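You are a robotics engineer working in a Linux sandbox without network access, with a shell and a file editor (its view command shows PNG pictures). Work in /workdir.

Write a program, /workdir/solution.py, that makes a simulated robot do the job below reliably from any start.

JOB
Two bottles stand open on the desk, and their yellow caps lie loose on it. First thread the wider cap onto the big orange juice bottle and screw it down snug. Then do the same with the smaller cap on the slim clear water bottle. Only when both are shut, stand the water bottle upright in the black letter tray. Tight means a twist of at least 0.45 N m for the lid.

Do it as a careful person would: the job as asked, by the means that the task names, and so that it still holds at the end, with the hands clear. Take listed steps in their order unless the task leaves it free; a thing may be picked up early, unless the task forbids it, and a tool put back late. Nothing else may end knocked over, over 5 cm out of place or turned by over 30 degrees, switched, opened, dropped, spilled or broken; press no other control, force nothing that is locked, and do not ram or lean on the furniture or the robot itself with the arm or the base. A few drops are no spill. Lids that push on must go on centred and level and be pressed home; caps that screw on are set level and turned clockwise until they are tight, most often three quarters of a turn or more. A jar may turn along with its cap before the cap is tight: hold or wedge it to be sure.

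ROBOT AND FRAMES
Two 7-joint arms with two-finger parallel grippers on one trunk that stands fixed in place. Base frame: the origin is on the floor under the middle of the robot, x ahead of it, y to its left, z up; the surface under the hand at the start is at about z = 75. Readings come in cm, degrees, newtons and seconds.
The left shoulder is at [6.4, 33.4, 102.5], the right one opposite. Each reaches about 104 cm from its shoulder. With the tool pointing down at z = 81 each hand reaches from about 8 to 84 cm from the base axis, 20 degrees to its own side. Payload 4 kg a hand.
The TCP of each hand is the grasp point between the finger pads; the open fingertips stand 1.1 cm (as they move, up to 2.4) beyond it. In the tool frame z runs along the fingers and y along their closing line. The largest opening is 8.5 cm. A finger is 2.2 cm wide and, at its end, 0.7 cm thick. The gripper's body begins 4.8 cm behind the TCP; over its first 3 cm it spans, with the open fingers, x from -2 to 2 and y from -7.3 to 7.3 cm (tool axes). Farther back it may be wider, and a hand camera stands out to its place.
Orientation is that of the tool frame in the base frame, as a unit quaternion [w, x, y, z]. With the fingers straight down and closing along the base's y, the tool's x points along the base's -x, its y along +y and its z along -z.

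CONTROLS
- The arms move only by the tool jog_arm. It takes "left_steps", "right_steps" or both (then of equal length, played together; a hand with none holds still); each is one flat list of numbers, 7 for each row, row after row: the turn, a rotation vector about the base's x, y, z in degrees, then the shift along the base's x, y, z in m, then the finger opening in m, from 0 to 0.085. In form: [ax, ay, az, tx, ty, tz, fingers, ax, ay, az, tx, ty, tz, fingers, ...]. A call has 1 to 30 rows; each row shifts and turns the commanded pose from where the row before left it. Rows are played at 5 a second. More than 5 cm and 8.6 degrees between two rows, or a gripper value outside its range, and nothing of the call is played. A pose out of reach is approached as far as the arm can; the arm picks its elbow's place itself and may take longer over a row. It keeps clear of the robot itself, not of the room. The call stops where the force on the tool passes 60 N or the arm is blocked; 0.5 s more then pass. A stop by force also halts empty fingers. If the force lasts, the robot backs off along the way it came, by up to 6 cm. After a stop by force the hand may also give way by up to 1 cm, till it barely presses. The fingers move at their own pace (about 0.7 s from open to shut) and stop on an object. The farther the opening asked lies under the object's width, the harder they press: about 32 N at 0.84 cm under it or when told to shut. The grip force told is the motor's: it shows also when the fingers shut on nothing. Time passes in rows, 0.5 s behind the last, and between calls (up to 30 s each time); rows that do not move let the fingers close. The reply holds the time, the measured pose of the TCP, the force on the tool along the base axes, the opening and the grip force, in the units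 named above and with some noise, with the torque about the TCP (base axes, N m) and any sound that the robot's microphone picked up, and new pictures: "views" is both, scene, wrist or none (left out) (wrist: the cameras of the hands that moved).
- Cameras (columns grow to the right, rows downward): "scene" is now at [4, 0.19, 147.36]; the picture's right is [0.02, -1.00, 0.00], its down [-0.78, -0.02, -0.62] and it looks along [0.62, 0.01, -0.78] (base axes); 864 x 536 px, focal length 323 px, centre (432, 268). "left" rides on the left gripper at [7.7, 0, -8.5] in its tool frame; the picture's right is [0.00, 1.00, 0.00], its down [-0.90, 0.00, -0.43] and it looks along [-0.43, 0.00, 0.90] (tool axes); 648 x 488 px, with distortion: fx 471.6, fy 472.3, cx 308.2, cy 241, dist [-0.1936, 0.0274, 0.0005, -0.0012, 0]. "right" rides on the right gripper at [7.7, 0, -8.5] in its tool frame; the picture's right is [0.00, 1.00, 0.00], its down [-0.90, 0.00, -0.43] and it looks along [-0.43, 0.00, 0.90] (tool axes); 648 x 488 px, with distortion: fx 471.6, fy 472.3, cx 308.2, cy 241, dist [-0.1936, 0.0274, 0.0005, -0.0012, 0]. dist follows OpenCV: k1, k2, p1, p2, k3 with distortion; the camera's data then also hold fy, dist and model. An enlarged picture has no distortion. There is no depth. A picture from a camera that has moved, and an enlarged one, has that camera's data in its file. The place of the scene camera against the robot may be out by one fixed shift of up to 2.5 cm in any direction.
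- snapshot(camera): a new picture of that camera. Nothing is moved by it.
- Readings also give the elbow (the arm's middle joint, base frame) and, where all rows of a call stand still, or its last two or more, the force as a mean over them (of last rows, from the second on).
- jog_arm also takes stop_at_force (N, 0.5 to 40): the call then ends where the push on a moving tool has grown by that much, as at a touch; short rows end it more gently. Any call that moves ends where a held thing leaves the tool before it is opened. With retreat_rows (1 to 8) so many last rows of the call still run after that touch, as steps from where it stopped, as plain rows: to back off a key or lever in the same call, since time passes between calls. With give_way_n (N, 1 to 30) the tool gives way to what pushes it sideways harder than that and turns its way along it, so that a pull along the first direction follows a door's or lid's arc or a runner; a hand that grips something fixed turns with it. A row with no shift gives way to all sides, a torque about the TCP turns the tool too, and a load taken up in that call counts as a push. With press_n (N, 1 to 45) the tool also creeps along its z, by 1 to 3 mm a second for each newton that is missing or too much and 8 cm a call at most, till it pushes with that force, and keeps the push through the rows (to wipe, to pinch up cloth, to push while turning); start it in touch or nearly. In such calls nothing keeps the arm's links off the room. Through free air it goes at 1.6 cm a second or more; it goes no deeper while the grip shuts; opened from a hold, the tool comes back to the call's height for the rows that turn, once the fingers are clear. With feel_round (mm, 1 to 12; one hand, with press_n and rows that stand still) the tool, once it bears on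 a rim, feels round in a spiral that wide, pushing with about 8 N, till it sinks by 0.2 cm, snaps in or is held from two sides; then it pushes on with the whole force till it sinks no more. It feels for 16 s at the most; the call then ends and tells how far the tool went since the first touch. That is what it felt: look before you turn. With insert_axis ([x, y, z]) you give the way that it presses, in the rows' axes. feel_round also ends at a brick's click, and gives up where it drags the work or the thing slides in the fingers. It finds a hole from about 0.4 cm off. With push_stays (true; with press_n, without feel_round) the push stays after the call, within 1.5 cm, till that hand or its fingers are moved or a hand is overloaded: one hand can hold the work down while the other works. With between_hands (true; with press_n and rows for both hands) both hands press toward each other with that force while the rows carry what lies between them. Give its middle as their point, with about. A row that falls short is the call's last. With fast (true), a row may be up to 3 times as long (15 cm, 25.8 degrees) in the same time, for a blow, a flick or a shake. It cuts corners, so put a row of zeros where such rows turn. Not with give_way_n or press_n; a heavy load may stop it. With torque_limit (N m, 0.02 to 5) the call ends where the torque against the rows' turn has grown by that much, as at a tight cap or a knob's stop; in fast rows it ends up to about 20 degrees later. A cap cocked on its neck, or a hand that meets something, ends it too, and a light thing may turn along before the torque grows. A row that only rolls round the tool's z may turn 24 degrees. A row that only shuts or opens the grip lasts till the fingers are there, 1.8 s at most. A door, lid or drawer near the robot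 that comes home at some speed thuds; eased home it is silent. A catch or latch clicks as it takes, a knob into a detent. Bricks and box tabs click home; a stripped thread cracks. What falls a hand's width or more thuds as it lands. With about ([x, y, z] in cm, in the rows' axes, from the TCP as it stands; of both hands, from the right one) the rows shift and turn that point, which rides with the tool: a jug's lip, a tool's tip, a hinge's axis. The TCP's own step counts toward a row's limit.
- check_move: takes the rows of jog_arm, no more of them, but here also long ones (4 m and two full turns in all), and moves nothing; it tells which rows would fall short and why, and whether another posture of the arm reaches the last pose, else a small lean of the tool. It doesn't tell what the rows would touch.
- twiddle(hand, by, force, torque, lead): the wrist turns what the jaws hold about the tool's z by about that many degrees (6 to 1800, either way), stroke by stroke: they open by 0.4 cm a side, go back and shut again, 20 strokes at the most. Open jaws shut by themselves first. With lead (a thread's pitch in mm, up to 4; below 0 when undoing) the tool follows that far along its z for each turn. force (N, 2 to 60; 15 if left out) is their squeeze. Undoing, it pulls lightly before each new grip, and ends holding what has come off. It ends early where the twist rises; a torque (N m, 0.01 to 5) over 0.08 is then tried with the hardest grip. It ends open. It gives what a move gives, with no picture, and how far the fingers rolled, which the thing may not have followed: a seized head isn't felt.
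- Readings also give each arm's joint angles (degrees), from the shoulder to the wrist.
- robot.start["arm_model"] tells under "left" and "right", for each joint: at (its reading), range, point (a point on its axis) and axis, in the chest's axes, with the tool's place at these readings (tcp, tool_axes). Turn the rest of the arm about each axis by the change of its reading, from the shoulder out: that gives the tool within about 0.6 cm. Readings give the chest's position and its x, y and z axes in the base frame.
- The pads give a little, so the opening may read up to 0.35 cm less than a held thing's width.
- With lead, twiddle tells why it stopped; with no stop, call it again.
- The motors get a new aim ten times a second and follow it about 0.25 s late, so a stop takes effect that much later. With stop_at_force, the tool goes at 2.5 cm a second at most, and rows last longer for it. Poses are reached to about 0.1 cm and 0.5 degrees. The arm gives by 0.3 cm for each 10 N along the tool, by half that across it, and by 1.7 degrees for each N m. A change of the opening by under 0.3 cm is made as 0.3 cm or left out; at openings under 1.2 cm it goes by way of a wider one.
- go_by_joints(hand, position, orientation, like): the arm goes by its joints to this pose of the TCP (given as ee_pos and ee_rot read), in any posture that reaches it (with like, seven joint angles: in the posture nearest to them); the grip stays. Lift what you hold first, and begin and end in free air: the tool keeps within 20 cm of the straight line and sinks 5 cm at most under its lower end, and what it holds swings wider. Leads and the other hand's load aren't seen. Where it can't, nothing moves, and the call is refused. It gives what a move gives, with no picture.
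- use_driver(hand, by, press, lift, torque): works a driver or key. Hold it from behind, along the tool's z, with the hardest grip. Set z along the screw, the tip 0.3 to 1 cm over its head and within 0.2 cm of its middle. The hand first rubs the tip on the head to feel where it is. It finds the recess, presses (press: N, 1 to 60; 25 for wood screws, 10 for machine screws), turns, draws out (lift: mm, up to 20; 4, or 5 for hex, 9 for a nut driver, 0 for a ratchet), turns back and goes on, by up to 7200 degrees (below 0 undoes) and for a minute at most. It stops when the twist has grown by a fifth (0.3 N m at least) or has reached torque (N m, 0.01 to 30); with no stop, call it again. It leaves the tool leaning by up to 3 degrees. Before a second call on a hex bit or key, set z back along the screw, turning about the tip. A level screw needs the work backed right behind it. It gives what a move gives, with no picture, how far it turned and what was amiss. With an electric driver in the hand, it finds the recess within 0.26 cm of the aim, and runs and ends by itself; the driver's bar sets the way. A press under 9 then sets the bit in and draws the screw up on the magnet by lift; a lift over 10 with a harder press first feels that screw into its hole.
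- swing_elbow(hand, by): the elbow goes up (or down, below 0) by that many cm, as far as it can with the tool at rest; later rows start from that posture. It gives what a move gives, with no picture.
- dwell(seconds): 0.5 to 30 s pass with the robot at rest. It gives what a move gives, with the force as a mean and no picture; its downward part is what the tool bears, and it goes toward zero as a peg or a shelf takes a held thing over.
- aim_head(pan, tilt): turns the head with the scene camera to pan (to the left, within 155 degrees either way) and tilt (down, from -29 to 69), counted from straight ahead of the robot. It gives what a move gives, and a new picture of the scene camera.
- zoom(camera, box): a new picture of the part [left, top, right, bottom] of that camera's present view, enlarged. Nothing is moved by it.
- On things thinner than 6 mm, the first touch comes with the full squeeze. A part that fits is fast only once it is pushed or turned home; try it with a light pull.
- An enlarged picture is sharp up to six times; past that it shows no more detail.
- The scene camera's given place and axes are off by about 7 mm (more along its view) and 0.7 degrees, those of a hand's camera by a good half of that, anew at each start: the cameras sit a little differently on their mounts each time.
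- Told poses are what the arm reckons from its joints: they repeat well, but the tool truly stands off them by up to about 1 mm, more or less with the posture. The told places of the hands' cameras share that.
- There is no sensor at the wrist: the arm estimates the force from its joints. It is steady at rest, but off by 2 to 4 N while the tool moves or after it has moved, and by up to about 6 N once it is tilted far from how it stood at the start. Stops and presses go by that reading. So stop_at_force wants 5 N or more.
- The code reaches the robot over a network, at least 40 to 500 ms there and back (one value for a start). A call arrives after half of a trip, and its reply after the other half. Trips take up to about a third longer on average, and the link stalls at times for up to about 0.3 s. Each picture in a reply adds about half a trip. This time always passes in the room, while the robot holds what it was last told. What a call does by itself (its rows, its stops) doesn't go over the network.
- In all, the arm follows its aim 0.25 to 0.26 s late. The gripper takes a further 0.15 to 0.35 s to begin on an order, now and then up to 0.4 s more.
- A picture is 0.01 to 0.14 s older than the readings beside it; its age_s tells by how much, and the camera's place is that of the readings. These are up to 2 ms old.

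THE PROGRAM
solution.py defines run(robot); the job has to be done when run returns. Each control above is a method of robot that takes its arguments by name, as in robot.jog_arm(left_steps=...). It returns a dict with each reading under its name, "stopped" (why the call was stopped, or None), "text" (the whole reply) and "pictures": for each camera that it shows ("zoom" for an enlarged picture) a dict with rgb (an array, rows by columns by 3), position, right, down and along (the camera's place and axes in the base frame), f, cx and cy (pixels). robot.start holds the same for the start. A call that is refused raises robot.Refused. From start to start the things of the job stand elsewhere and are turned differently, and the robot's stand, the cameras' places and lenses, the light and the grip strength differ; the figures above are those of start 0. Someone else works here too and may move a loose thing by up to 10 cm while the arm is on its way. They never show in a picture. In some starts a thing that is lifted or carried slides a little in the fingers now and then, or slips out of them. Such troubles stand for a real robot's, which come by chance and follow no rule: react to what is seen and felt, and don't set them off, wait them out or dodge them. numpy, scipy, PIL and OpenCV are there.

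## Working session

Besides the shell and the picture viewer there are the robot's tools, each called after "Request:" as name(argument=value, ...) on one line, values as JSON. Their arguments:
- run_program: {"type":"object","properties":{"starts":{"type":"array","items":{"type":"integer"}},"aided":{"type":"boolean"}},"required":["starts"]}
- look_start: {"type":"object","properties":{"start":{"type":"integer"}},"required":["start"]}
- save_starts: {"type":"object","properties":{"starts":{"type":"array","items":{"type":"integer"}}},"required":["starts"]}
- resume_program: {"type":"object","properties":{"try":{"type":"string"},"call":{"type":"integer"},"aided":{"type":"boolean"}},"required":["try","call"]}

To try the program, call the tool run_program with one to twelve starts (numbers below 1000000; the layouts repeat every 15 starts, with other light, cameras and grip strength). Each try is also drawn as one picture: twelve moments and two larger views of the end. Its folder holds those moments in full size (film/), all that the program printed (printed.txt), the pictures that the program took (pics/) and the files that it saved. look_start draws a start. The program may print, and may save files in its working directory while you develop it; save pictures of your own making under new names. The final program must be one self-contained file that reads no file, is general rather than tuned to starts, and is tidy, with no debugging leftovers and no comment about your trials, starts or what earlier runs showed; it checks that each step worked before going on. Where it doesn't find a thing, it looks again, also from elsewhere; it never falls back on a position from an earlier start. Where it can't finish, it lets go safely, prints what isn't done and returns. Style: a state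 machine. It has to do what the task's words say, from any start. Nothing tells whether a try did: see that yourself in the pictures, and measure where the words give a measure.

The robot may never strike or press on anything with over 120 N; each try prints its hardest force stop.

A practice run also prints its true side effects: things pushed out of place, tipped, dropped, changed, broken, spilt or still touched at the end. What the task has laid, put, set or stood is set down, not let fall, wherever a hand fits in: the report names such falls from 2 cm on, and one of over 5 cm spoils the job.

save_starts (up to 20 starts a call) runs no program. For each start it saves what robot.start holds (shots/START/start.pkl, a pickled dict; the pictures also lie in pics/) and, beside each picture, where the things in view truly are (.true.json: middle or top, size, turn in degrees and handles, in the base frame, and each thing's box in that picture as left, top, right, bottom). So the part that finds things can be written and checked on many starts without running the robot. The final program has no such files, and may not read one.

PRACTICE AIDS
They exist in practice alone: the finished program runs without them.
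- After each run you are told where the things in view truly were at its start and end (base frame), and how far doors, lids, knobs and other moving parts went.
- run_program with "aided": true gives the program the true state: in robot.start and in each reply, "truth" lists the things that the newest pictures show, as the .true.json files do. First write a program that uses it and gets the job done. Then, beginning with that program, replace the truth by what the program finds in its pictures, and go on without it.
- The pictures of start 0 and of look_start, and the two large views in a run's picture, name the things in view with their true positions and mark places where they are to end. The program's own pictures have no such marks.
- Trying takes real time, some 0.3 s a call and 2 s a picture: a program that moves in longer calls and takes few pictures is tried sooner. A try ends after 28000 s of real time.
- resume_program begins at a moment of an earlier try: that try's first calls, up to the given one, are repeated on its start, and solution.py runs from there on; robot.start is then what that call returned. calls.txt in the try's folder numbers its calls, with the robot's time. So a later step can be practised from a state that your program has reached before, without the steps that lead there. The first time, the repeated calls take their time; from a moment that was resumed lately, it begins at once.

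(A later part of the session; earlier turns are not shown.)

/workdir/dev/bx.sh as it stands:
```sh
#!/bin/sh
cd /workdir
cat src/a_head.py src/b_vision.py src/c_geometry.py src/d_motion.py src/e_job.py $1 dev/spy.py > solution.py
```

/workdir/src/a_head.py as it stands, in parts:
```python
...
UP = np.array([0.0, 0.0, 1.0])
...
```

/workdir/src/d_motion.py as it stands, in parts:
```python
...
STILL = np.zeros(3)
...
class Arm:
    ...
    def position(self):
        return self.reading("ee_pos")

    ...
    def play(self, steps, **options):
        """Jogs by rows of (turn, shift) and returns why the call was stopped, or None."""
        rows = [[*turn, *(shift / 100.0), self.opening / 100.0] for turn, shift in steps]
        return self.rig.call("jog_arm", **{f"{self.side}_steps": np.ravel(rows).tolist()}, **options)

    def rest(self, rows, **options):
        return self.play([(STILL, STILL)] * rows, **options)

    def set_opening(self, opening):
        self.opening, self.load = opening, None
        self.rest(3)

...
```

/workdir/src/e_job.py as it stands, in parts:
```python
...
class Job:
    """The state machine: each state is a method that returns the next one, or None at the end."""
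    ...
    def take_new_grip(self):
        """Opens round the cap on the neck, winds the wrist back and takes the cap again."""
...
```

```bash
cd /workdir && for r in 13 3 4; do echo == $r; cat runs/021_start$r/printed.txt | head -60; done; grep "truth.* orang\|truth.* juice\|>>>" runs/021_start13/log.txt | head -70
```

```text
== 13
[0 s] survey
[29 s] choose [78.  -6.3] [67.  14.2] [ 36.7 -28.9] [34.7 -5.1]
[29 s] bring_near
[69 s] choose [ 63. -15.] [67.  14.2] [ 36.7 -28.9] [34.7 -5.1]
[69 s] steady
[122 s] fetch_cap
[148 s] seat_cap
[163 s] screw_down
[175 s] tighten
The wide cap is on the juice bottle, tightened with 0.75 N m.
[191 s] let_go
[211 s] choose [ 62.3 -15.4] [67.  14.2] [34.7 -5.1]
[211 s] bring_near
[250 s] choose [ 62.3 -15.4] [51. -3.] [34.7 -5.1]
[250 s] steady
[295 s] fetch_cap
[318 s] seat_cap
[337 s] screw_down
[348 s] tighten
The small cap is on the water bottle, tightened with 0.71 N m.
[360 s] let_go
[381 s] choose [ 62.3 -15.4] [50.3 -3.4]
[381 s] put_back
[427 s] choose [78.  -6.3] [50.3 -3.4]
[427 s] stow
stow: the water bottle isn't to be seen
[451 s] recover
[453 s] survey
[467 s] choose [77.4 -6.8] [50.1 -3.3]
[467 s] stow
stow: the water bottle isn't to be seen
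[482 s] recover
[484 s] survey
[498 s] choose [77.4 -6.8] [50.1 -3.4]
[498 s] stow
stow: the water bottle isn't to be seen
[513 s] recover
[515 s] survey
[529 s] choose [77.4 -6.8] [50.1 -3.4]
[529 s] stow
stow: the water bottle isn't to be seen
[544 s] recover
[546 s] survey
[560 s] choose [77.4 -6.8] [50.1 -3.4]
[560 s] stow
stow: the water bottle isn't to be seen
[575 s] give_up
Not done: the water bottle doesn't stand in the tray.
== 3
[0 s] survey
[25 s] choose [ 59.1 -36.9] [73.9  4.9] [ 42.  -24.1] [40.1 -0.2]
[25 s] steady
[69 s] fetch_cap
[97 s] seat_cap
SLIDE [ 0.05 -0.13 -0.34]
[128 s] screw_down
[139 s] tighten
The wide cap is on the juice bottle, tightened with 0.86 N m.
[147 s] let_go
[167 s] choose [ 59.5 -37.2] [73.9  4.9] [40.1 -0.2]
[167 s] bring_near
[206 s] choose [ 59.5 -37.2] [57. -3.] [40.1 -0.2]
[206 s] steady
[251 s] fetch_cap
[275 s] seat_cap
[295 s] screw_down
[305 s] tighten
The small cap is on the water bottle, tightened with 0.71 N m.
[312 s] let_go
[332 s] choose [ 59.5 -37.2] [57.8 -2.8]
[332 s] stow
stow: the water bottle isn't to be seen
[354 s] recover
[357 s] survey
[376 s] choose [ 59.5 -37. ] [57.9 -2.9]
[376 s] stow
stow: the water bottle isn't to be seen
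[392 s] recover
[395 s] survey
[414 s] choose [ 59.5 -37. ] [57.9 -2.9]
[414 s] stow
stow: the water bottle isn't to be seen
[429 s] recover
[432 s] survey
[458 s] choose [ 59.5 -37. ] [57.9 -3. ]
[458 s] stow
stow: the water bottle isn't to be seen
[474 s] recover
[477 s] survey
[496 s] choose [ 59.5 -37. ] [58.  -2.9]
[496 s] stow
stow: the water bottle isn't to be seen
[512 s] give_up
Not done: the water bottle doesn't stand in the tray.
== 4
[0 s] survey
[20 s] choose [ 44.9 -42.1] [35.8  3. ] [ 42.1 -29.6] [40.3 -5.2]
[20 s] lay_out_cap
[65 s] choose [ 44.9 -42.1] [35.8  3. ] [ 36. -27.] [40.3 -5.2]
[65 s] steady
[113 s] fetch_cap
[143 s] seat_cap
SLIDE [ 0.04 -0.18 -0.05]
[170 s] screw_down
[181 s] tighten
The wide cap is on the juice bottle, tightened with 0.85 N m.
[191 s] let_go
[212 s] choose [ 44.9 -42. ] [35.8  3. ] [40.3 -5.2]
[212 s] lay_out_cap
[250 s] choose [ 44.9 -42. ] [35.8  3. ] [45. -9.]
[250 s] steady
[290 s] fetch_cap
[313 s] seat_cap
SLIDE [-0.38 -0.04  0.85]
seat_cap: the small cap doesn't sit on the neck
[329 s] recover
[366 s] survey
[397 s] choose [ 45.1 -42.2] [35.7  2.9] [45.2 -9.1]
[397 s] steady
[434 s] fetch_cap
[458 s] seat_cap
[477 s] screw_down
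[488 s] tighten
The small cap is on the water bottle, tightened with 0.62 N m.
[503 s] let_go
[522 s] choose [ 45.1 -42.2] [35.4  2.9]
[522 s] stow
[572 s] survey
survey: the water bottle isn't to be found
[636 s] recover
[636 s] survey
survey: the water bottle isn't to be found
[719 s] recover
[719 s] survey
survey: the water bottle isn't to be found
[806 s] recover
[806 s] survey
survey: the water bottle isn't to be found
[891 s] recover
[891 s] survey
survey: the water bottle isn't to be found
[975 s] give_up
Not done: the water bottle doesn't stand in the tray.
      truth #0 orang [78.2, -6.3, 85.4] yaw 135.0 tilt 0
>>> [0 s] survey
>>> [29 s] choose [78.  -6.3] [67.  14.2] [ 36.7 -28.9] [34.7 -5.1]
>>> [29 s] bring_near
      truth #29 orang [78.2, -6.2, 86.5] yaw 135.0 tilt 0
      truth #30 orang [62.5, -15.1, 86.7] yaw 135.0 tilt 0
      truth #31 orang [62.5, -15.0, 85.4] yaw 135.0 tilt 0
>>> [69 s] choose [ 63. -15.] [67.  14.2] [ 36.7 -28.9] [34.7 -5.1]
>>> [69 s] steady
      truth #50 orang [62.4, -15.3, 85.4] yaw 133.0 tilt 1
>>> [122 s] fetch_cap
>>> [148 s] seat_cap
>>> [163 s] screw_down
>>> [175 s] tighten
      truth #79 orang [62.4, -15.4, 85.4] yaw 129.0 tilt 0
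      truth #83 orang [62.4, -15.3, 85.4] yaw 125.0 tilt 0
      truth #84 orang [62.4, -15.3, 85.4] yaw 121.0 tilt 0
      truth #86 orang [62.4, -15.1, 85.4] yaw 116.0 tilt 0
      truth #89 orang [62.4, -15.1, 85.4] yaw 112.0 tilt 0
>>> The wide cap is on the juice bottle, tightened with 0.75 N m.
>>> [191 s] let_go
      truth #96 orang [62.1, -14.7, 85.4] yaw 109.0 tilt 0
>>> [211 s] choose [ 62.3 -15.4] [67.  14.2] [34.7 -5.1]
>>> [211 s] bring_near
>>> [250 s] choose [ 62.3 -15.4] [51. -3.] [34.7 -5.1]
>>> [250 s] steady
>>> [295 s] fetch_cap
>>> [318 s] seat_cap
>>> [337 s] screw_down
>>> [348 s] tighten
>>> The small cap is on the water bottle, tightened with 0.71 N m.
>>> [360 s] let_go
>>> [381 s] choose [ 62.3 -15.4] [50.3 -3.4]
>>> [381 s] put_back
      truth #194 orang [62.0, -14.7, 86.6] yaw 109.0 tilt 0
      truth #195 orang [77.9, -6.3, 86.6] yaw 109.0 tilt 0
      truth #196 orang [77.9, -6.3, 85.4] yaw 109.0 tilt 0
>>> [427 s] choose [78.  -6.3] [50.3 -3.4]
>>> [427 s] stow
>>> stow: the water bottle isn't to be seen
>>> [451 s] recover
>>> [453 s] survey
>>> [467 s] choose [77.4 -6.8] [50.1 -3.3]
>>> [467 s] stow
>>> stow: the water bottle isn't to be seen
>>> [482 s] recover
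>>> [484 s] survey
>>> [498 s] choose [77.4 -6.8] [50.1 -3.4]
>>> [498 s] stow
>>> stow: the water bottle isn't to be seen
>>> [513 s] recover
>>> [515 s] survey
>>> [529 s] choose [77.4 -6.8] [50.1 -3.4]
>>> [529 s] stow
>>> stow: the water bottle isn't to be seen
>>> [544 s] recover
>>> [546 s] survey
>>> [560 s] choose [77.4 -6.8] [50.1 -3.4]
>>> [560 s] stow
>>> stow: the water bottle isn't to be seen
>>> [575 s] give_up
>>> Not done: the water bottle doesn't stand in the tray.
```

```bash
cd /workdir && awk '/>>> .* screw_down/{p=1} />>> .* (let_go|recover)/{p=0} p' runs/021_start13/log.txt | cut -c1-260 | sed 's/right n=/n=/' | head -48; grep -n "#4[89]\|#5[0-2] " runs/021_start13/log.txt | cut -c1-300
```

```text
>>> [163 s] screw_down
#74 jog_arm {'press_n': 8, 'torque_limit': 0.3} t=165.8 n=7 p=[62.47, -15.07, 97.39] g=4.04/29.1 F=[2.7, 0.3, 8.1] Tz=0.39 q=[22, 42, 9, 57, -5, 81, 90] (l [62.64, -15.18, 91.28] 6.36 Fz=14.5 Tz=0.52)
      truth #74 lid4.1 [62.5, -15.4, 95.6] yaw 34.0 tilt 0
#75 jog_arm {'press_n': 8, 'torque_limit': 0.3} t=167.9 n=7 p=[62.56, -15.19, 97.39] g=4.04/28.6 F=[5.2, 0.4, 7.0] Tz=0.25 q=[26, 43, 20, 57, -14, 82, 39] (l [62.51, -15.23, 91.32] 6.36 Fz=15.3 Tz=0.12)
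      truth #75 lid4.1 [62.4, -15.4, 95.6] yaw -23.0 tilt 1
#76 jog_arm {'press_n': 8, 'torque_limit': 0.3} t=170.8 n=7 p=[62.67, -15.42, 97.32] g=4.04/28.7 F=[4.3, -1.1, 8.2] Tz=0.48 q=[30, 44, 31, 58, -22, 83, -12] (l [62.52, -15.21, 91.31] 6.36 Fz=15.9 Tz=0.02)
      truth #76 lid4.1 [62.4, -15.4, 95.5] yaw -79.0 tilt 1
#77 jog_arm {'press_n': 8, 'torque_limit': 0.3} t=172.9 n=7 p=[62.5, -15.47, 97.24] g=4.04/28.7 F=[2.7, -4.9, 7.8] Tz=0.42 q=[35, 45, 42, 60, -29, 84, -64] (l [62.52, -15.15, 91.31] 6.36 Fz=17.3 Tz=0.05)
      truth #77 lid4.1 [62.4, -15.3, 95.5] yaw -135.0 tilt 1
#78 jog_arm {'press_n': 8, 'torque_limit': 0.3} t=174.8 n=7 p=[62.39, -15.54, 97.22] g=4.04/28.6 F=[-2.3, -2.6, 0.7] Tz=-0.02 q=[37, 47, 48, 60, -33, 85, -95] (l [62.56, -15.35, 91.33] 6.24 Fz=14.7 Tz=1.04) || stopped in row 6 (right hand): the torque gr
      truth #78 lid4.1 [62.4, -15.4, 95.4] yaw -168.0 tilt 0
>>> [175 s] tighten
#79 jog_arm {} t=176.0 n=3 p=[62.36, -15.53, 97.22] g=4.04/27.9 F=[-1.3, -1.8, -1.1] Tz=0.69 q=[38, 46, 48, 60, -33, 85, -96] (l [62.54, -15.34, 91.33] 6.24 Fz=16.8 Tz=0.42)
      truth #79 orang [62.4, -15.4, 85.4] yaw 129.0 tilt 0
#80 jog_arm {} t=177.3 n=3 p=[62.35, -15.52, 97.22] g=4.04/28.7 F=[-2.1, -2.5, -0.3] Tz=0.93 q=[38, 47, 49, 61, -34, 85, -99] (l [62.55, -15.33, 91.33] 6.24 Fz=15.5 Tz=0.25)
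      truth #80 lid4.1 [62.4, -15.4, 95.4] yaw -173.0 tilt 0
#81 jog_arm {} t=178.5 n=3 p=[62.34, -15.51, 97.22] g=4.04/28.3 F=[-1.5, -2.2, -0.1] Tz=1.02 q=[38, 47, 49, 61, -34, 85, -101] (l [62.55, -15.32, 91.33] 6.24 Fz=15.3 Tz=0.07)
#82 jog_arm {} t=179.8 n=3 p=[62.31, -15.5, 97.19] g=4.04/28.7 F=[-0.6, -2.4, -0.8] Tz=1.1 q=[38, 47, 50, 61, -34, 85, -104] (l [62.54, -15.34, 91.33] 6.2 Fz=15.4 Tz=-0.11)
      truth #82 lid4.1 [62.4, -15.4, 95.4] yaw -178.0 tilt 0
#83 jog_arm {} t=181.0 n=3 p=[62.31, -15.45, 97.2] g=4.04/28.9 F=[-1.4, -1.0, -0.7] Tz=0.99 q=[38, 47, 50, 60, -35, 86, -107] (l [62.59, -15.37, 91.36] 6.12 Fz=15.6 Tz=-0.08)
      truth #83 orang [62.4, -15.3, 85.4] yaw 125.0 tilt 0
#84 jog_arm {} t=182.8 n=3 p=[62.29, -15.45, 97.2] g=4.04/28.9 F=[-2.2, 2.3, -2.1] Tz=0.74 q=[38, 47, 51, 60, -36, 86, -110] (l [62.6, -15.46, 91.4] 6.0 Fz=14.7 Tz=0.11)
      truth #84 orang [62.4, -15.3, 85.4] yaw 121.0 tilt 0
      truth #84 lid4.1 [62.4, -15.3, 95.4] yaw 175.0 tilt 0
#85 jog_arm {} t=184.0 n=3 p=[62.28, -15.34, 97.2] g=4.04/28.3 F=[-3.6, 3.2, -0.7] Tz=0.79 q=[39, 47, 51, 60, -36, 86, -113] (l [62.63, -15.45, 91.41] 5.88 Fz=14.7 Tz=0.02)
#86 jog_arm {} t=185.9 n=3 p=[62.29, -15.29, 97.2] g=4.04/29.1 F=[-3.1, 1.8, -0.8] Tz=1.03 q=[39, 48, 52, 60, -36, 86, -116] (l [62.65, -15.5, 91.41] 5.84 Fz=15.4 Tz=-0.16)
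      truth #86 orang [62.4, -15.1, 85.4] yaw 116.0 tilt 0
      truth #86 lid4.1 [62.4, -15.1, 95.4] yaw 170.0 tilt 0
#87 jog_arm {} t=187.2 n=3 p=[62.28, -15.28, 97.2] g=4.04/28.8 F=[-3.7, 3.6, -2.0] Tz=1.13 q=[39, 48, 52, 60, -37, 86, -118] (l [62.67, -15.54, 91.42] 5.8 Fz=15.9 Tz=-0.23)
#88 jog_arm {} t=188.4 n=3 p=[62.27, -15.28, 97.2] g=4.04/28.8 F=[-3.9, 3.0, -0.6] Tz=1.14 q=[39, 48, 53, 60, -37, 86, -121] (l [62.72, -15.57, 91.44] 5.8 Fz=15.7 Tz=-0.2)
      truth #88 lid4.1 [62.4, -15.1, 95.4] yaw 165.0 tilt 0
#89 jog_arm {} t=189.7 n=3 p=[62.25, -15.28, 97.2] g=4.04/29.2 F=[-4.9, 2.9, -0.9] Tz=1.27 q=[40, 48, 53, 61, -37, 86, -124] (l [62.72, -15.6, 91.45] 5.76 Fz=15.1 Tz=-0.21)
      truth #89 orang [62.4, -15.1, 85.4] yaw 112.0 tilt 0
#90 jog_arm {} t=190.9 n=3 p=[62.23, -15.23, 97.2] g=4.04/28.6 F=[-4.2, 3.2, -1.3] Tz=0.81 q=[40, 48, 54, 61, -38, 86, -126] (l [62.71, -15.57, 91.48] 5.72 Fz=16.5 Tz=-0.09)
      truth #90 lid4.1 [62.4, -15.1, 95.4] yaw 159.0 tilt 0
>>> The wide cap is on the juice bottle, tightened with 0.75 N m.
>>> [337 s] screw_down
#159 jog_arm {'press_n': 8, 'torque_limit': 0.3} t=339.6 n=7 p=[50.19, -3.41, 98.12] g=3.12/28.7 F=[-1.5, 3.7, 7.1] Tz=0.24 q=[6, 44, -58, 72, 36, 82, 70] (l [50.48, -3.41, 92.74] 4.0 Fz=22.1 Tz=-0.21)
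      truth #159 lid3.2 [50.3, -3.5, 96.3] yaw 101.0 tilt 1
#160 jog_arm {'press_n': 8, 'torque_limit': 0.3} t=341.7 n=7 p=[50.31, -3.38, 98.12] g=3.12/28.6 F=[2.7, 3.0, 7.9] Tz=0.38 q=[11, 39, -43, 72, 26, 77, 21] (l [50.45, -3.46, 92.76] 4.0 Fz=23.0 Tz=-0.08)
      truth #160 lid3.2 [50.2, -3.6, 96.2] yaw 45.0 tilt 2
#161 jog_arm {'press_n': 8, 'torque_limit': 0.3} t=343.8 n=7 p=[50.45, -3.43, 98.03] g=3.12/28.4 F=[5.0, 2.7, 8.4] Tz=0.3 q=[18, 36, -28, 73, 17, 75, -28] (l [50.43, -3.42, 92.76] 4.0 Fz=22.9 Tz=-0.17)
      truth #161 lid3.2 [50.2, -3.5, 96.2] yaw -11.0 tilt 1
#162 jog_arm {'press_n': 8, 'torque_limit': 0.3} t=345.9 n=7 p=[50.53, -3.5, 97.97] g=3.12/29.2 F=[1.9, -0.3, 8.0] Tz=0.34 q=[26, 34, -14, 73, 8, 74, -77] (l [50.5, -3.3, 92.74] 4.0 Fz=22.8 Tz=0.01)
      truth #162 lid3.2 [50.3, -3.4, 96.1] yaw -66.0 tilt 1
#163 jog_arm {'press_n': 8, 'torque_limit': 0.3} t=347.9 n=7 p=[50.48, -3.6, 97.92] g=3.12/29.1 F=[-0.5, 0.3, -0.2] Tz=0.04 q=[31, 33, -4, 73, 2, 73, -111] (l [50.55, -3.3, 92.75] 4.0 Fz=22.6 Tz=0.25) || stopped in row 6 (right hand): the torque grew by 
      truth #163 lid3.2 [50.4, -3.4, 96.0] yaw -104.0 tilt 1
>>> [348 s] tighten
61:#48 snapshot {'camera': 'right'}
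62:#49 jog_arm {} t=112.5 left n=3 p=[62.36, -15.06, 91.04] g=7.84/0.1 F=[-1.7, -5.8, 0.2] Tz=0.48 q=[19, 58, -5, 93, 60, -58, 157] (r [62.44, -15.13, 103.55] 8.53 Fz=0.1 Tz=0.62)
63:#50 jog_arm {} t=114.7 left n=3 p=[62.45, -15.04, 91.29] g=6.4/27.4 F=[-0.2, -4.3, 1.5] Tz=0.2 q=[19, 58, -5, 93, 61, -58, 157] (r [62.43, -15.13, 103.55] 8.53 Fz=0.1 Tz=0.63)
64:      truth #50 orang [62.4, -15.3, 85.4] yaw 133.0 tilt 1
65:#51 jog_arm {'press_n': 15.5, 'insert_axis': [0, 0, -1], 'push_stays': True} t=117.7 left n=12 p=[62.56, -15.09, 91.31] g=6.4/26.5 F=[-1.6, -2.7, 15.7] Tz=0.17 q=[19, 58, -5, 92, 61, -58, 157] (r [62.41, -15.11, 103.57] 8.53 Fz=0.2 Tz=0.62)
66:#52 snapshot {'camera': 'right'}
```

```bash
cd /workdir && for r in 3 4 13; do echo == $r; awk '/>>> .* tighten$/{p=1} />>> .* (let_go|recover)/{p=0} p' runs/021_start$r/log.txt | grep -v "truth.*lid" | sed -E 's/jog_arm.*g=([0-9./]+) F=(\[[^]]*\]) Tz=([-0-9.]+).*Fz=([-0-9.]+) Tz=([-0-9.]+).*/\1 \2 Tz \3 lFz \4 lTz \5/'; done
```

```text
== 3
>>> [139 s] tighten
#68 4.0/37.9 [-1.1, -4.3, 0.8] Tz 0.3 lFz 16.9 lTz 0.09
#69 4.0/37.5 [-1.7, -3.7, 1.0] Tz 0.36 lFz 16.9 lTz 0.05
#70 4.0/37.3 [-2.6, -3.4, 1.9] Tz 0.52 lFz 17.0 lTz -0.16
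#71 4.0/37.6 [-2.6, -3.2, 1.1] Tz 0.69 lFz 17.0 lTz -0.27
#72 4.0/38.0 [-4.2, -2.6, 1.2] Tz 0.74 lFz 16.4 lTz -0.24
#73 4.0/37.4 [-2.1, -2.1, 1.2] Tz 0.9 lFz 16.9 lTz -0.55
#74 4.0/37.8 [-3.4, -2.5, 0.3] Tz 0.9 lFz 16.6 lTz -0.71
>>> The wide cap is on the juice bottle, tightened with 0.86 N m.
>>> [305 s] tighten
#149 3.17/37.7 [1.1, -2.6, 0.3] Tz 0.4 lFz 18.6 lTz 0.22
#150 3.17/37.9 [-0.3, -2.6, -0.4] Tz 0.41 lFz 19.2 lTz 0.07
#151 3.17/37.9 [-0.8, -3.3, -0.1] Tz 0.45 lFz 18.8 lTz 0.02
#152 3.17/38.3 [0.3, -2.9, 0.2] Tz 0.57 lFz 18.7 lTz 0.05
#153 3.17/38.2 [1.0, -1.6, 0.4] Tz 0.84 lFz 17.9 lTz -0.14
      truth #153 water [57.7, -2.7, 85.6] yaw -176.0 tilt 0
#154 3.17/38.0 [1.7, -1.5, 0.0] Tz 0.74 lFz 18.4 lTz -0.21
>>> The small cap is on the water bottle, tightened with 0.71 N m.
== 4
>>> [181 s] tighten
#86 4.05/37.8 [-0.7, 1.0, -0.6] Tz 0.3 lFz 19.3 lTz 0.56
#87 4.05/38.7 [0.6, 3.7, -1.5] Tz 0.49 lFz 18.1 lTz 0.27
#88 4.05/37.9 [1.2, 4.0, -1.6] Tz 0.53 lFz 17.6 lTz 0.29
#89 4.05/37.8 [-1.3, 4.4, -1.3] Tz 0.63 lFz 17.9 lTz 0.19
#90 4.05/37.9 [1.4, 3.4, -0.7] Tz 0.67 lFz 17.6 lTz 0.1
#91 4.05/37.8 [1.6, 3.8, -1.5] Tz 0.78 lFz 18.0 lTz 0.14
#92 4.05/38.0 [1.5, 4.3, -2.4] Tz 0.8 lFz 17.9 lTz 0.08
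>>> The wide cap is on the juice bottle, tightened with 0.85 N m.
>>> [488 s] tighten
#233 3.13/38.1 [0.4, 0.5, -0.7] Tz 0.35 lFz 15.7 lTz 0.22
#234 3.13/37.6 [2.0, 1.0, -1.1] Tz 0.37 lFz 15.6 lTz 0.17
#235 3.13/37.6 [2.2, 1.6, -1.2] Tz 0.4 lFz 15.9 lTz 0.14
#236 3.13/38.0 [1.7, 0.6, -1.3] Tz 0.53 lFz 17.1 lTz 0.03
#237 3.13/37.6 [0.3, -0.9, -0.2] Tz 0.6 lFz 17.3 lTz 0.01
      truth #237 water [35.3, 2.9, 85.7] yaw -119.0 tilt 0
#238 3.13/37.4 [-0.9, 0.9, -1.1] Tz 0.42 lFz 17.0 lTz 0.04
#239 3.13/37.8 [-0.6, 1.9, -0.3] Tz 0.39 lFz 17.0 lTz 0.11
      truth #239 water [35.2, 3.1, 85.7] yaw -125.0 tilt 0
#240 3.13/38.0 [1.3, 3.5, -1.7] Tz 0.42 lFz 17.1 lTz 0.19
#241 3.13/37.2 [-0.2, 3.8, -2.1] Tz 0.41 lFz 17.4 lTz 0.23
      truth #241 water [35.3, 3.1, 85.6] yaw -131.0 tilt 0
#242 3.13/37.9 [0.0, 5.3, -2.9] Tz 0.29 lFz 17.2 lTz 0.28
#243 3.13/37.5 [0.2, 6.1, -2.6] Tz 0.34 lFz 17.3 lTz 0.15
      truth #243 water [35.4, 3.2, 85.6] yaw -137.0 tilt 0
#244 3.13/37.6 [1.4, 5.6, -2.0] Tz 0.47 lFz 16.7 lTz 0.02
>>> The small cap is on the water bottle, tightened with 0.62 N m.
== 13
>>> [175 s] tighten
#79 4.04/27.9 [-1.3, -1.8, -1.1] Tz 0.69 lFz 16.8 lTz 0.42
      truth #79 orang [62.4, -15.4, 85.4] yaw 129.0 tilt 0
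#80 4.04/28.7 [-2.1, -2.5, -0.3] Tz 0.93 lFz 15.5 lTz 0.25
#81 4.04/28.3 [-1.5, -2.2, -0.1] Tz 1.02 lFz 15.3 lTz 0.07
#82 4.04/28.7 [-0.6, -2.4, -0.8] Tz 1.1 lFz 15.4 lTz -0.11
#83 4.04/28.9 [-1.4, -1.0, -0.7] Tz 0.99 lFz 15.6 lTz -0.08
      truth #83 orang [62.4, -15.3, 85.4] yaw 125.0 tilt 0
#84 4.04/28.9 [-2.2, 2.3, -2.1] Tz 0.74 lFz 14.7 lTz 0.11
      truth #84 orang [62.4, -15.3, 85.4] yaw 121.0 tilt 0
#85 4.04/28.3 [-3.6, 3.2, -0.7] Tz 0.79 lFz 14.7 lTz 0.02
#86 4.04/29.1 [-3.1, 1.8, -0.8] Tz 1.03 lFz 15.4 lTz -0.16
      truth #86 orang [62.4, -15.1, 85.4] yaw 116.0 tilt 0
#87 4.04/28.8 [-3.7, 3.6, -2.0] Tz 1.13 lFz 15.9 lTz -0.23
#88 4.04/28.8 [-3.9, 3.0, -0.6] Tz 1.14 lFz 15.7 lTz -0.2
#89 4.04/29.2 [-4.9, 2.9, -0.9] Tz 1.27 lFz 15.1 lTz -0.21
      truth #89 orang [62.4, -15.1, 85.4] yaw 112.0 tilt 0
#90 4.04/28.6 [-4.2, 3.2, -1.3] Tz 0.81 lFz 16.5 lTz -0.09
>>> The wide cap is on the juice bottle, tightened with 0.75 N m.
>>> [348 s] tighten
#164 3.12/28.0 [-0.4, -1.0, -0.2] Tz 0.76 lFz 22.5 lTz -0.38
#165 3.12/28.5 [0.0, -1.5, -0.2] Tz 0.92 lFz 22.7 lTz -0.38
#166 3.12/28.7 [1.0, -1.1, -2.0] Tz 0.89 lFz 23.8 lTz -0.31
#167 3.08/28.8 [1.3, -1.6, -3.1] Tz 0.91 lFz 22.7 lTz -0.31
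#168 3.12/28.9 [1.2, -1.8, -1.3] Tz 0.79 lFz 23.0 lTz -0.49
#169 3.12/28.9 [0.3, -1.1, -0.2] Tz 0.62 lFz 21.8 lTz -0.5
      truth #169 water [50.5, -3.4, 85.7] yaw 5.0 tilt 0
#170 3.12/29.1 [-2.1, -0.4, -1.8] Tz 0.8 lFz 21.8 lTz -0.72
#171 3.12/28.7 [-4.9, -1.2, -2.1] Tz 1.06 lFz 21.5 lTz -0.79
#172 3.12/28.8 [-3.8, -1.5, -0.6] Tz 0.9 lFz 21.3 lTz -0.84
      truth #172 water [50.3, -3.3, 85.7] yaw -1.0 tilt 0
#173 3.12/28.9 [-3.2, 0.9, -0.3] Tz 1.03 lFz 21.1 lTz -0.78
>>> The small cap is on the water bottle, tightened with 0.71 N m.
```

```bash
cd /workdir && cat > dev/x_press.py <<'EOF'

def run(robot):
    job = Job(robot)
    hand, holder = job.right, job.left
    hand.opening = holder.opening = 0.0
    job.bottle = bottle = job.water if hand.gap < 3.5 else job.juice
    bottle.xy = hand.position[:2]
    def rel():
        r = robot.snapshot(camera='right')
        lid = [t for t in r['truth'] if t['name'] == 'lid' and (sorted(t['size'])[1] < 3.5) == (bottle is job.water)]
        b = [t for t in r['truth'] if t['name'].startswith('water' if bottle is job.water else 'orang')]
        if b: bottle.xy = np.array(lid[0]['centre'][:2])
        return (lid[0]['yaw'] if lid else None, b[0]['yaw'] if b else None, lid[0]['centre'] if lid else None)
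    for press in (0, 10, 0, 14, 10):
        print('press', press, rel())
        job.take_new_grip()
        idle = []
        tw = []
        for k in range(10):
            hand.play([(-1.0 * UP, STILL)] * 3, **({'press_n': press} if press else {}))
            tw.append(hand.twist)
        print('  ', np.round(tw, 2).tolist(), 'z', hand.position[2], 'holder', holder.gap, holder.position[2], rel())
        hand.set_opening(bottle.cap.width + 1.2)
        for k in range(3):
            hand.play([(-1.0 * UP, STILL)] * 3); idle.append(hand.twist)
        print('   idle', idle)
EOF
dev/bx.sh dev/x_press.py
```

```text
(no output)
```

Request:
resume_program(try="021_start1", call=182, aided=true)

```text
start 1: the program ran to its end; ended at 477 s after 104 calls; force stops 0; side effects: water is still touched; picture: runs/022_start1/film.png
truly, at the start (base frame, cm): orange juice bottle middle [27.3, -19.9, 85.4], turned 20.0 degrees; water bottle middle [48.9, 6.2, 85.6], turned 19.0 degrees; letter tray top [37.9, 33.9, 75.4], turned 136.0 degrees; lid middle [37.0, -29.0, 75.7], turned 90.0 degrees; lid middle [35.0, -5.0, 75.6], turned 90.0 degrees
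truly, at the end (base frame, cm): orange juice bottle middle [27.5, -20.2, 85.4], turned 21.0 degrees; water bottle middle [49.1, 7.0, 85.7], turned -28.0 degrees; letter tray top [37.9, 33.9, 75.4], turned 136.0 degrees; lid middle [49.1, 7.0, 96.0], turned -152.0 degrees; lid middle [27.5, -20.2, 95.4], turned -21.0 degrees; letter tray middle [37.9, 33.9, 78.2], turned 136.0 degrees
truly, parts that move: clamp jaw slides from 0 (shut) to 32 (open) mm: -0 at the start, -0 to -0 on the way, -0 at the end
press 0 (-84.0, 20.0, [49.0, 6.0, 96.0])
   [0.03, -0.12, 0.08, 0.07, 0.1, 0.13, 0.15, 0.24, 0.23, 0.27] z 97.98 holder 3.91 92.71 (-109.0, 13.0, [49.1, 6.0, 96.0])
   idle [np.float64(-0.16), np.float64(-0.15), np.float64(-0.18)]
press 10 (-108.0, 13.0, [49.2, 6.1, 96.0])
   [0.46, 0.72, 0.63, 0.6, 0.62, 0.61, 0.58, 0.68, 0.71, 0.63] z 97.98 holder 3.88 92.69 (-121.0, 3.0, [49.1, 6.2, 96.0])
   idle [np.float64(-0.04), np.float64(-0.13), np.float64(-0.15)]
press 0 (-120.0, 4.0, [49.1, 6.2, 96.0])
   [0.38, 0.35, 0.44, 0.49, 0.6, 0.54, 0.58, 0.52, 0.16, 0.37] z 98.09 holder 3.88 92.67 (-135.0, -11.0, [49.2, 6.3, 96.0])
   idle [np.float64(-0.04), np.float64(-0.08), np.float64(0.06)]
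press 14 (-134.0, -10.0, [49.2, 6.6, 96.0])
   [0.3, 0.3, 0.28, 0.5, 0.5, 0.46, 0.48, 0.63, 0.61, 0.6] z 97.89 holder 3.8 92.64 (-153.0, -29.0, [49.1, 7.0, 96.0])
   idle [np.float64(-0.06), np.float64(-0.05), np.float64(-0.05)]
press 10 (-151.0, -28.0, [49.2, 7.0, 96.0])
   [0.34, 0.48, 0.42, 0.31, 0.25, 0.29, 0.45, 0.51, 0.48, 0.43] z 97.94 holder 3.8 92.65 (-153.0, -29.0, [49.1, 7.0, 96.0])
   idle [np.float64(0.02), np.float64(-0.09), np.float64(-0.04)]
```

```bash
cd /workdir && cat > dev/x_press.py <<'EOF'

def run(robot):
    job = Job(robot)
    hand, holder = job.right, job.left
    hand.opening = holder.opening = 0.0
    job.bottle = bottle = job.water if hand.gap < 3.5 else job.juice
    bottle.xy = hand.position[:2]
    def rel():
        r = robot.snapshot(camera='right')
        lid = [t for t in r['truth'] if t['name'] == 'lid' and (sorted(t['size'])[1] < 3.5) == (bottle is job.water)]
        b = [t for t in r['truth'] if t['name'].startswith('water' if bottle is job.water else 'orang')]
        if b: bottle.xy = np.array(lid[0]['centre'][:2])
        return (lid[0]['yaw'] if lid else None, b[0]['yaw'] if b else None, lid[0]['centre'] if lid else None)
    for press, still in ((10, 3), (10, 0), (10, 3), (0, 3)):
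        print('press', press, 'still', still, rel())
        job.take_new_grip()
        idle = []
        tw = []
        for k in range(10):
            hand.play([(-1.0 * UP, STILL)] * 3 + [(STILL, STILL)] * still, **({'press_n': press} if press else {}))
            tw.append(hand.twist)
        print('  ', np.round(tw, 2).tolist(), 'z', hand.position[2], 'holder', holder.gap, holder.position[2], rel())
        tw = []
        for k in range(3):
            hand.rest(3, **({'press_n': press} if press else {})); tw.append(hand.twist)
        print('   held', np.round(tw, 2).tolist())
        hand.set_opening(bottle.cap.width + 1.2)
        idle.append(hand.twist)
        for k in range(3):
            hand.rest(3); idle.append(hand.twist)
        for k in range(4):
            hand.play([(-1.0 * UP, STILL)] * 3 + [(STILL, STILL)] * 3); idle.append(hand.twist)
        print('   idle', np.round(idle, 2).tolist())
EOF
dev/bx.sh dev/x_press.py
```

```text
(no output)
```

Request:
resume_program(try="021_start1", call=182, aided=true)

```text
start 1: the program ran to its end; ended at 516 s after 113 calls; force stops 0; side effects: water is still touched; picture: runs/023_start1/film.png
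truly, at the start (base frame, cm): orange juice bottle middle [27.3, -19.9, 85.4], turned 20.0 degrees; water bottle middle [48.9, 6.2, 85.6], turned 19.0 degrees; letter tray top [37.9, 33.9, 75.4], turned 136.0 degrees; lid middle [37.0, -29.0, 75.7], turned 90.0 degrees; lid middle [35.0, -5.0, 75.6], turned 90.0 degrees
truly, at the end (base frame, cm): orange juice bottle middle [27.5, -20.2, 85.4], turned 21.0 degrees; water bottle middle [49.2, 6.5, 85.7], turned -12.0 degrees; letter tray top [37.9, 33.9, 75.4], turned 136.0 degrees; lid middle [49.2, 6.6, 96.0], turned -135.0 degrees; lid middle [27.5, -20.2, 95.4], turned -21.0 degrees; letter tray middle [37.9, 33.9, 78.2], turned 136.0 degrees
truly, parts that move: clamp jaw slides from 0 (shut) to 32 (open) mm: -0 at the start, -0 to -0 on the way, -0 at the end
press 10 still 3 (-84.0, 20.0, [49.0, 6.0, 96.0])
   [0.07, 0.09, 0.03, 0.16, 0.3, 0.23, 0.27, 0.28, 0.32, 0.28] z 98.01 holder 3.91 92.71 (-107.0, 13.0, [49.1, 6.0, 96.0])
   held [0.25, 0.16, 0.18]
   idle [-0.1, -0.11, -0.13, -0.12, -0.15, -0.19, -0.12, -0.08]
press 10 still 0 (-107.0, 14.0, [49.1, 6.1, 96.0])
   [0.34, 0.43, 0.54, 0.6, 0.63, 0.55, 0.43, 0.38, 0.44, 0.58] z 97.88 holder 3.91 92.67 (-113.0, 11.0, [49.1, 6.1, 96.0])
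   held [0.49, 0.49, 0.39]
   idle [-0.01, -0.01, -0.02, -0.01, -0.03, -0.09, -0.15, -0.12]
press 10 still 3 (-112.0, 12.0, [49.1, 6.1, 96.0])
   [0.36, 0.52, 0.54, 0.62, 0.44, 0.55, 0.55, 0.35, 0.45, 0.42] z 97.86 holder 3.88 92.7 (-120.0, 4.0, [49.0, 6.2, 96.0])
   held [0.33, 0.26, 0.17]
   idle [-0.03, -0.01, -0.03, -0.02, 0.02, -0.12, -0.14, -0.08]
press 0 still 3 (-119.0, 5.0, [49.0, 6.2, 96.0])
   [0.39, 0.39, 0.37, 0.51, 0.54, 0.53, 0.49, 0.44, 0.13, 0.33] z 98.09 holder 3.88 92.65 (-136.0, -12.0, [49.2, 6.3, 96.0])
   held [0.27, 0.26, 0.22]
   idle [-0.16, -0.15, -0.18, -0.17, -0.06, -0.05, -0.05, -0.03]
```

```bash
cd /workdir && awk '/>>> \[290 s\]/{p=1} />>> \[366 s\]/{p=0} p' runs/021_start4/log.txt | cut -c1-250 | sed 's/right n=/n=/'; ls runs/021_start4/pics | head -100 | tr '\n' ' '
```

```text
>>> [290 s] fetch_cap
#138 jog_arm {} t=291.3 n=3 p=[35.61, 3.17, 103.54] g=5.37/0.1 F=[2.2, 1.0, -1.0] Tz=-0.08 q=[91, 34, 71, 83, -32, 85, -61] (l [35.49, 3.03, 92.73] 3.94 Fz=16.4 Tz=0.63)
#139 jog_arm {} t=293.5 n=8 p=[44.93, -9.04, 103.41] g=5.37/0.0 F=[1.1, 1.5, -1.4] Tz=-0.09 q=[73, 32, 69, 84, -30, 84, -43] (l [35.48, 3.03, 92.73] 3.94 Fz=16.0 Tz=0.6)
#140 snapshot {'camera': 'right'}
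#141 jog_arm {} t=297.2 n=12 p=[45.04, -8.96, 103.45] g=5.37/0.1 F=[1.7, 1.2, -0.4] Tz=-0.08 q=[-9, 41, -78, 81, 40, 88, 74] (l [35.48, 3.03, 92.73] 3.94 Fz=16.0 Tz=0.8)
#142 snapshot {'camera': 'right'}
#143 jog_arm {} t=299.4 n=6 p=[45.0, -8.95, 103.47] g=5.37/0.1 F=[1.9, 0.5, -0.7] Tz=-0.06 q=[12, 24, -30, 82, 12, 77, 38] (l [35.48, 3.02, 92.73] 3.94 Fz=15.9 Tz=0.87)
#144 jog_arm {} t=302.1 n=10 p=[44.93, -9.03, 83.42] g=5.37/0.0 F=[1.8, 1.1, 0.3] Tz=-0.06 q=[16, 38, -24, 101, 20, 46, 30] (l [35.48, 3.02, 92.73] 3.94 Fz=16.0 Tz=1.03)
#145 snapshot {'camera': 'right'}
#146 jog_arm {} t=303.8 n=4 p=[44.92, -8.92, 80.51] g=5.37/0.0 F=[2.2, 0.7, -0.1] Tz=-0.06 q=[16, 40, -23, 102, 22, 42, 30] (l [35.48, 3.02, 92.73] 3.94 Fz=16.2 Tz=1.04)
#147 jog_arm {'stop_at_force': 9.0} t=307.5 n=15 p=[44.9, -8.94, 77.52] g=5.37/0.1 F=[2.1, 0.6, -0.6] Tz=-0.06 q=[18, 44, -21, 103, 23, 38, 28] (l [35.48, 3.02, 92.73] 3.94 Fz=16.8 Tz=0.98)
#148 jog_arm {} t=309.3 n=3 p=[44.91, -8.93, 77.55] g=3.16/37.6 F=[1.7, 1.0, 0.2] Tz=-0.13 q=[18, 44, -21, 103, 23, 38, 28] (l [35.47, 3.02, 92.73] 3.94 Fz=15.2 Tz=0.8)
#149 snapshot {'camera': 'right'}
#150 jog_arm {} t=313.3 n=15 p=[44.93, -8.9, 103.43] g=3.13/38.0 F=[1.7, 0.5, -1.4] Tz=-0.09 q=[12, 24, -30, 81, 12, 78, 38] (l [35.47, 3.02, 92.73] 3.94 Fz=17.2 Tz=1.03)
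      truth #150 lid3.2 [44.8, -8.8, 101.6] yaw 87.0 tilt 1
>>> [313 s] seat_cap
#151 jog_arm {} t=315.9 n=10 p=[35.52, 2.94, 103.5] g=3.13/38.0 F=[2.6, 0.9, -0.3] Tz=-0.11 q=[30, 25, -31, 80, 13, 78, 18] (l [35.47, 3.01, 92.73] 3.94 Fz=15.3 Tz=0.99)
      truth #151 lid3.2 [35.4, 3.1, 101.6] yaw 85.0 tilt 1
#152 jog_arm {} t=318.7 n=8 p=[35.53, 2.93, 103.49] g=3.13/38.0 F=[1.8, 0.9, -1.3] Tz=-0.09 q=[11, 44, -81, 79, 43, 91, 105] (l [35.47, 3.01, 92.73] 3.94 Fz=16.7 Tz=0.98)
      truth #152 lid3.2 [35.3, 2.9, 102.0] yaw -166.0 tilt 1
#153 snapshot {'camera': 'right'}
>>> SLIDE [-0.38 -0.04  0.85]
#154 jog_arm {} t=321.0 n=7 p=[35.83, 3.05, 99.3] g=3.13/38.1 F=[0.9, 1.1, -0.7] Tz=-0.06 q=[11, 46, -78, 84, 45, 85, 103] (l [35.47, 3.01, 92.73] 3.94 Fz=15.9 Tz=0.78)
      truth #154 lid3.2 [35.6, 3.0, 97.8] yaw -166.0 tilt 1
#155 jog_arm {'stop_at_force': 7.0} t=322.8 n=14 p=[35.85, 3.05, 98.49] g=3.13/37.8 F=[1.2, 1.7, 1.2] Tz=-0.04 q=[11, 46, -78, 85, 45, 85, 103] (l [35.47, 3.01, 92.73] 3.94 Fz=16.9 Tz=0.76) || stopped in row 6 (right hand): the force on the too
      truth #155 lid3.2 [35.6, 3.0, 97.0] yaw -166.0 tilt 1
#156 jog_arm {'press_n': 8} t=324.7 n=6 p=[35.84, 3.07, 98.49] g=3.13/37.9 F=[1.6, 0.5, 8.2] Tz=-0.02 q=[11, 46, -78, 85, 45, 85, 103] (l [35.47, 3.01, 92.73] 3.94 Fz=16.7 Tz=0.68)
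#157 jog_arm {'press_n': 10, 'feel_round': 5} t=329.3 n=10 p=[35.65, 3.1, 97.82] g=3.13/37.2 F=[1.6, 1.8, 0.4] Tz=-0.01 q=[11, 46, -77, 86, 46, 83, 102] (l [35.45, 2.99, 92.73] 3.91 Fz=16.1 Tz=0.56) || the right tool went since the first touch:
      truth #157 lid3.2 [35.4, 3.0, 96.3] yaw -166.0 tilt 0
>>> seat_cap: the small cap doesn't sit on the neck
>>> [329 s] recover
#158 jog_arm {} t=331.6 n=8 p=[35.58, 2.94, 103.52] g=3.13/38.1 F=[2.3, 1.4, -1.4] Tz=-0.13 q=[11, 43, -79, 79, 42, 90, 106] (l [35.44, 2.95, 92.72] 3.91 Fz=16.6 Tz=0.71)
      truth #158 lid3.2 [35.4, 2.9, 102.0] yaw -167.0 tilt 0
#159 jog_arm {} t=334.1 n=8 p=[35.59, 2.98, 103.5] g=3.13/37.9 F=[1.7, 1.4, -0.7] Tz=-0.1 q=[56, 22, 8, 81, -3, 77, 32] (l [35.44, 2.95, 92.72] 3.91 Fz=16.7 Tz=0.61)
      truth #159 lid3.2 [35.5, 3.1, 101.9] yaw 81.0 tilt 0
#160 jog_arm {} t=336.7 n=10 p=[44.86, -8.98, 103.44] g=3.13/37.4 F=[1.8, -0.2, 0.0] Tz=-0.05 q=[39, 21, 11, 83, -4, 76, 52] (l [35.43, 2.95, 92.72] 3.91 Fz=16.6 Tz=0.85)
      truth #160 lid3.2 [44.8, -8.8, 101.9] yaw 82.0 tilt 0
#161 jog_arm {} t=341.3 n=19 p=[44.84, -8.97, 81.45] g=3.13/38.2 F=[1.6, 2.2, -0.5] Tz=-0.08 q=[37, 37, 8, 103, -8, 41, 55] (l [35.43, 2.94, 92.72] 3.91 Fz=16.9 Tz=0.69)
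      truth #161 lid3.2 [44.7, -8.8, 80.5] yaw 81.0 tilt 0
#162 jog_arm {'stop_at_force': 7.0} t=345.9 n=22 p=[44.83, -8.97, 77.38] g=3.13/37.6 F=[1.5, 1.1, 1.2] Tz=0.0 q=[37, 41, 8, 104, -10, 35, 57] (l [35.43, 2.94, 92.72] 3.91 Fz=16.8 Tz=0.78) || stopped in row 19 (right hand): the force on the tool
      truth #162 lid3.2 [44.7, -8.8, 76.5] yaw 81.0 tilt 0
#163 jog_arm {} t=347.5 n=3 p=[44.92, -8.99, 77.38] g=5.41/0.0 F=[1.7, 1.3, 0.5] Tz=0.02 q=[37, 41, 8, 104, -10, 35, 57] (l [35.43, 2.94, 92.72] 3.91 Fz=16.6 Tz=0.66)
      truth #163 lid3.2 [44.9, -8.8, 75.6] yaw 81.0 tilt 0
#164 jog_arm {} t=350.5 n=12 p=[44.83, -8.95, 103.49] g=5.41/0.0 F=[1.5, 0.9, -1.0] Tz=-0.12 q=[39, 21, 11, 83, -4, 76, 52] (l [35.42, 2.94, 92.72] 3.91 Fz=16.6 Tz=0.65)
#165 jog_arm {} t=352.2 n=5 p=[44.81, -8.98, 111.03] g=5.41/0.1 F=[1.7, 0.5, -0.5] Tz=-0.13 q=[39, 20, 11, 71, -4, 90, 51] (l [35.42, 2.94, 92.72] 3.91 Fz=16.9 Tz=0.74)
#166 jog_arm {} t=353.9 n=3 p=[44.9, -9.0, 111.05] g=8.47/0.1 F=[1.3, 0.5, -0.8] Tz=-0.09 q=[38, 20, 11, 71, -4, 90, 51] (l [35.42, 2.94, 92.72] 3.91 Fz=16.7 Tz=0.62)
#167 jog_arm {'press_n': 1.0, 'insert_axis': [0, 0, -1]} t=357.0 left n=12 p=[35.42, 2.94, 92.73] g=3.91/36.2 F=[-2.3, 1.4, 2.4] Tz=0.8 q=[-7, 49, -9, 129, -82, 72, -3] (r [44.91, -9.0, 111.04] 8.47 Fz=-0.8 Tz=-0.1)
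#168 jog_arm {} t=359.5 left n=3 p=[35.42, 2.94, 92.73] g=8.53/0.1 F=[-2.9, 3.0, -4.3] Tz=0.76 q=[-7, 49, -9, 129, -82, 72, -3] (r [44.92, -9.0, 111.04] 8.47 Fz=-0.8 Tz=-0.09)
#169 jog_arm {} t=360.9 left n=4 p=[35.6, 3.12, 94.95] g=8.53/0.2 F=[-3.7, 2.7, -5.1] Tz=0.87 q=[-7, 45, -9, 129, -81, 73, -7] (r [44.92, -9.0, 111.03] 8.47 Fz=-0.6 Tz=-0.07)
#170 jog_arm {} t=363.0 left n=7 p=[36.31, 9.97, 98.14] g=8.53/0.0 F=[-1.8, 1.4, -4.1] Tz=0.6 q=[-16, 40, -5, 127, -69, 80, -14] (r [44.92, -9.0, 111.04] 8.47 Fz=-0.5 Tz=-0.08)
#171 jog_arm {} t=365.9 left n=11 p=[37.5, 19.85, 109.02] g=8.53/0.1 F=[-2.8, 2.6, -2.7] Tz=0.59 q=[-26, 27, 0, 115, -57, 99, -32] (r [44.92, -9.0, 111.04] 8.47 Fz=-0.1 Tz=-0.1)
000_left.json 000_left.png 000_right.json 000_right.png 000_scene.json 000_scene.png 004_scene.json 004_scene.png 005_zoom.json 005_zoom.png 006_zoom.json 006_zoom.png 007_zoom.json 007_zoom.png 008_zoom.json 008_zoom.png 009_zoom.json 009_zoom.png 010_zoom.json 010_zoom.png 013_right.json 013_right.png 015_right.json 015_right.png 018_right.json 018_right.png 027_left.json 027_left.png 029_left.json 029_left.png 046_right.json 046_right.png 049_right.json 049_right.png 052_right.json 052_right.png 056_right.json 056_right.png 059_right.json 059_right.png 062_right.json 062_right.png 067_right.json 067_right.png 070_right.json 070_right.png 074_right.json 074_right.png 076_right.json 076_right.png 081_right.json 081_right.png 086_right.json 086_right.png 091_right.json 091_right.png 135_right.json 135_right.png 137_right.json 137_right.png 149_right.json 149_right.png 151_right.json 151_right.png 153_right.json 153_right.png 157_right.json 157_right.png 159_right.json 159_right.png 161_right.json 161_right.png 165_right.json 165_right.png 168_right.json 168_right.png 171_right.json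 171_right.png 173_right.json 173_right.png 176_right.json 176_right.png 181_right.json 181_right.png 185_right.json 185_right.png 209_scene.json 209_scene.png 210_zoom.json 210_zoom.png 211_zoom.json 211_zoom.png 212_zoom.json 212_zoom.png 213_zoom.json 213_zoom.png 214_zoom.json 214_zoom.png 215_zoom.json 215_zoom.png 
```

```bash
cd /workdir && grep -h "feel_round" runs/*/log.txt | sed -E 's/.*t=([0-9.]+).* p=(\[[^]]*\]) g=([0-9.]+).*\|\|/\2 \3/' | cut -c1-330 | tail -40
```

```text
[66.12, -33.22, 97.35] 4.05 the right tool went since the first touch: [0.05, 0.32, -0.86] | stopped in row 10 (right hand): it sank and bears again, or is held from two sides; the commanded pose is now the measured one
[48.16, 10.3, 98.24] 3.12 the right tool went since the first touch: [0.04, 0.11, -0.63] | stopped in row 10 (right hand): it sank and bears again, or is held from two sides; the commanded pose is now the measured one
[46.04, -34.92, 97.44] 4.0 the right tool went since the first touch: [-0.2, 0.21, -0.85] | stopped in row 10 (right hand): it sank and bears again, or is held from two sides; the commanded pose is now the measured one
[47.61, -2.81, 98.14] 3.17 the right tool went since the first touch: [-0.18, 0.0, -0.66] | stopped in row 10 (right hand): it sank and bears again, or is held from two sides; the commanded pose is now the measured one
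[59.49, -12.54, 97.82] 3.13 the right tool went since the first touch: [0.02, -0.1, -0.66] | stopped in row 10 (right hand): it sank and bears again, or is held from two sides; the commanded pose is now the measured one
[27.22, -19.96, 97.44] 4.05 the right tool went since the first touch: [-0.3, 0.05, -0.84] | stopped in row 10 (right hand): it sank and bears again, or is held from two sides; the commanded pose is now the measured one
[49.22, 6.15, 98.18] 3.12 the right tool went since the first touch: [0.23, 0.03, -0.64] | stopped in row 10 (right hand): it sank and bears again, or is held from two sides; the commanded pose is now the measured one
[42.59, -6.7, 97.5] 4.03 the right tool went since the first touch: [0.04, -0.1, -0.85] | stopped in row 10 (right hand): it sank and bears again, or is held from two sides; the commanded pose is now the measured one
[62.29, -15.23, 97.47] 4.04 the right tool went since the first touch: [-0.1, 0.17, -0.85] | stopped in row 10 (right hand): it sank and bears again, or is held from two sides; the commanded pose is now the measured one
[50.14, -3.57, 98.18] 3.12 the right tool went since the first touch: [-0.07, -0.28, -0.64] | stopped in row 10 (right hand): it sank and bears again, or is held from two sides; the commanded pose is now the measured one
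[59.74, -37.26, 97.37] 4.0 the right tool went since the first touch: [0.26, -0.18, -0.86] | stopped in row 10 (right hand): it sank and bears again, or is held from two sides; the commanded pose is now the measured one
[57.57, -2.73, 98.28] 3.17 the right tool went since the first touch: [-0.32, 0.07, -0.68] | stopped in row 10 (right hand): it sank and bears again, or is held from two sides; the commanded pose is now the measured one
[45.07, -41.74, 97.19] 4.01 the right tool went since the first touch: [0.18, 0.06, -0.84] | stopped in row 10 (right hand): it sank and bears again, or is held from two sides; the commanded pose is now the measured one
[35.65, 3.1, 97.82] 3.13 the right tool went since the first touch: [-0.19, 0.01, -0.66] | stopped in row 10 (right hand): it sank and bears again, or is held from two sides; the commanded pose is now the measured one
[35.55, 2.98, 98.15] 3.13 the right tool went since the first touch: [0.15, 0.15, -0.65] | stopped in row 10 (right hand): it sank and bears again, or is held from two sides; the commanded pose is now the measured one
```

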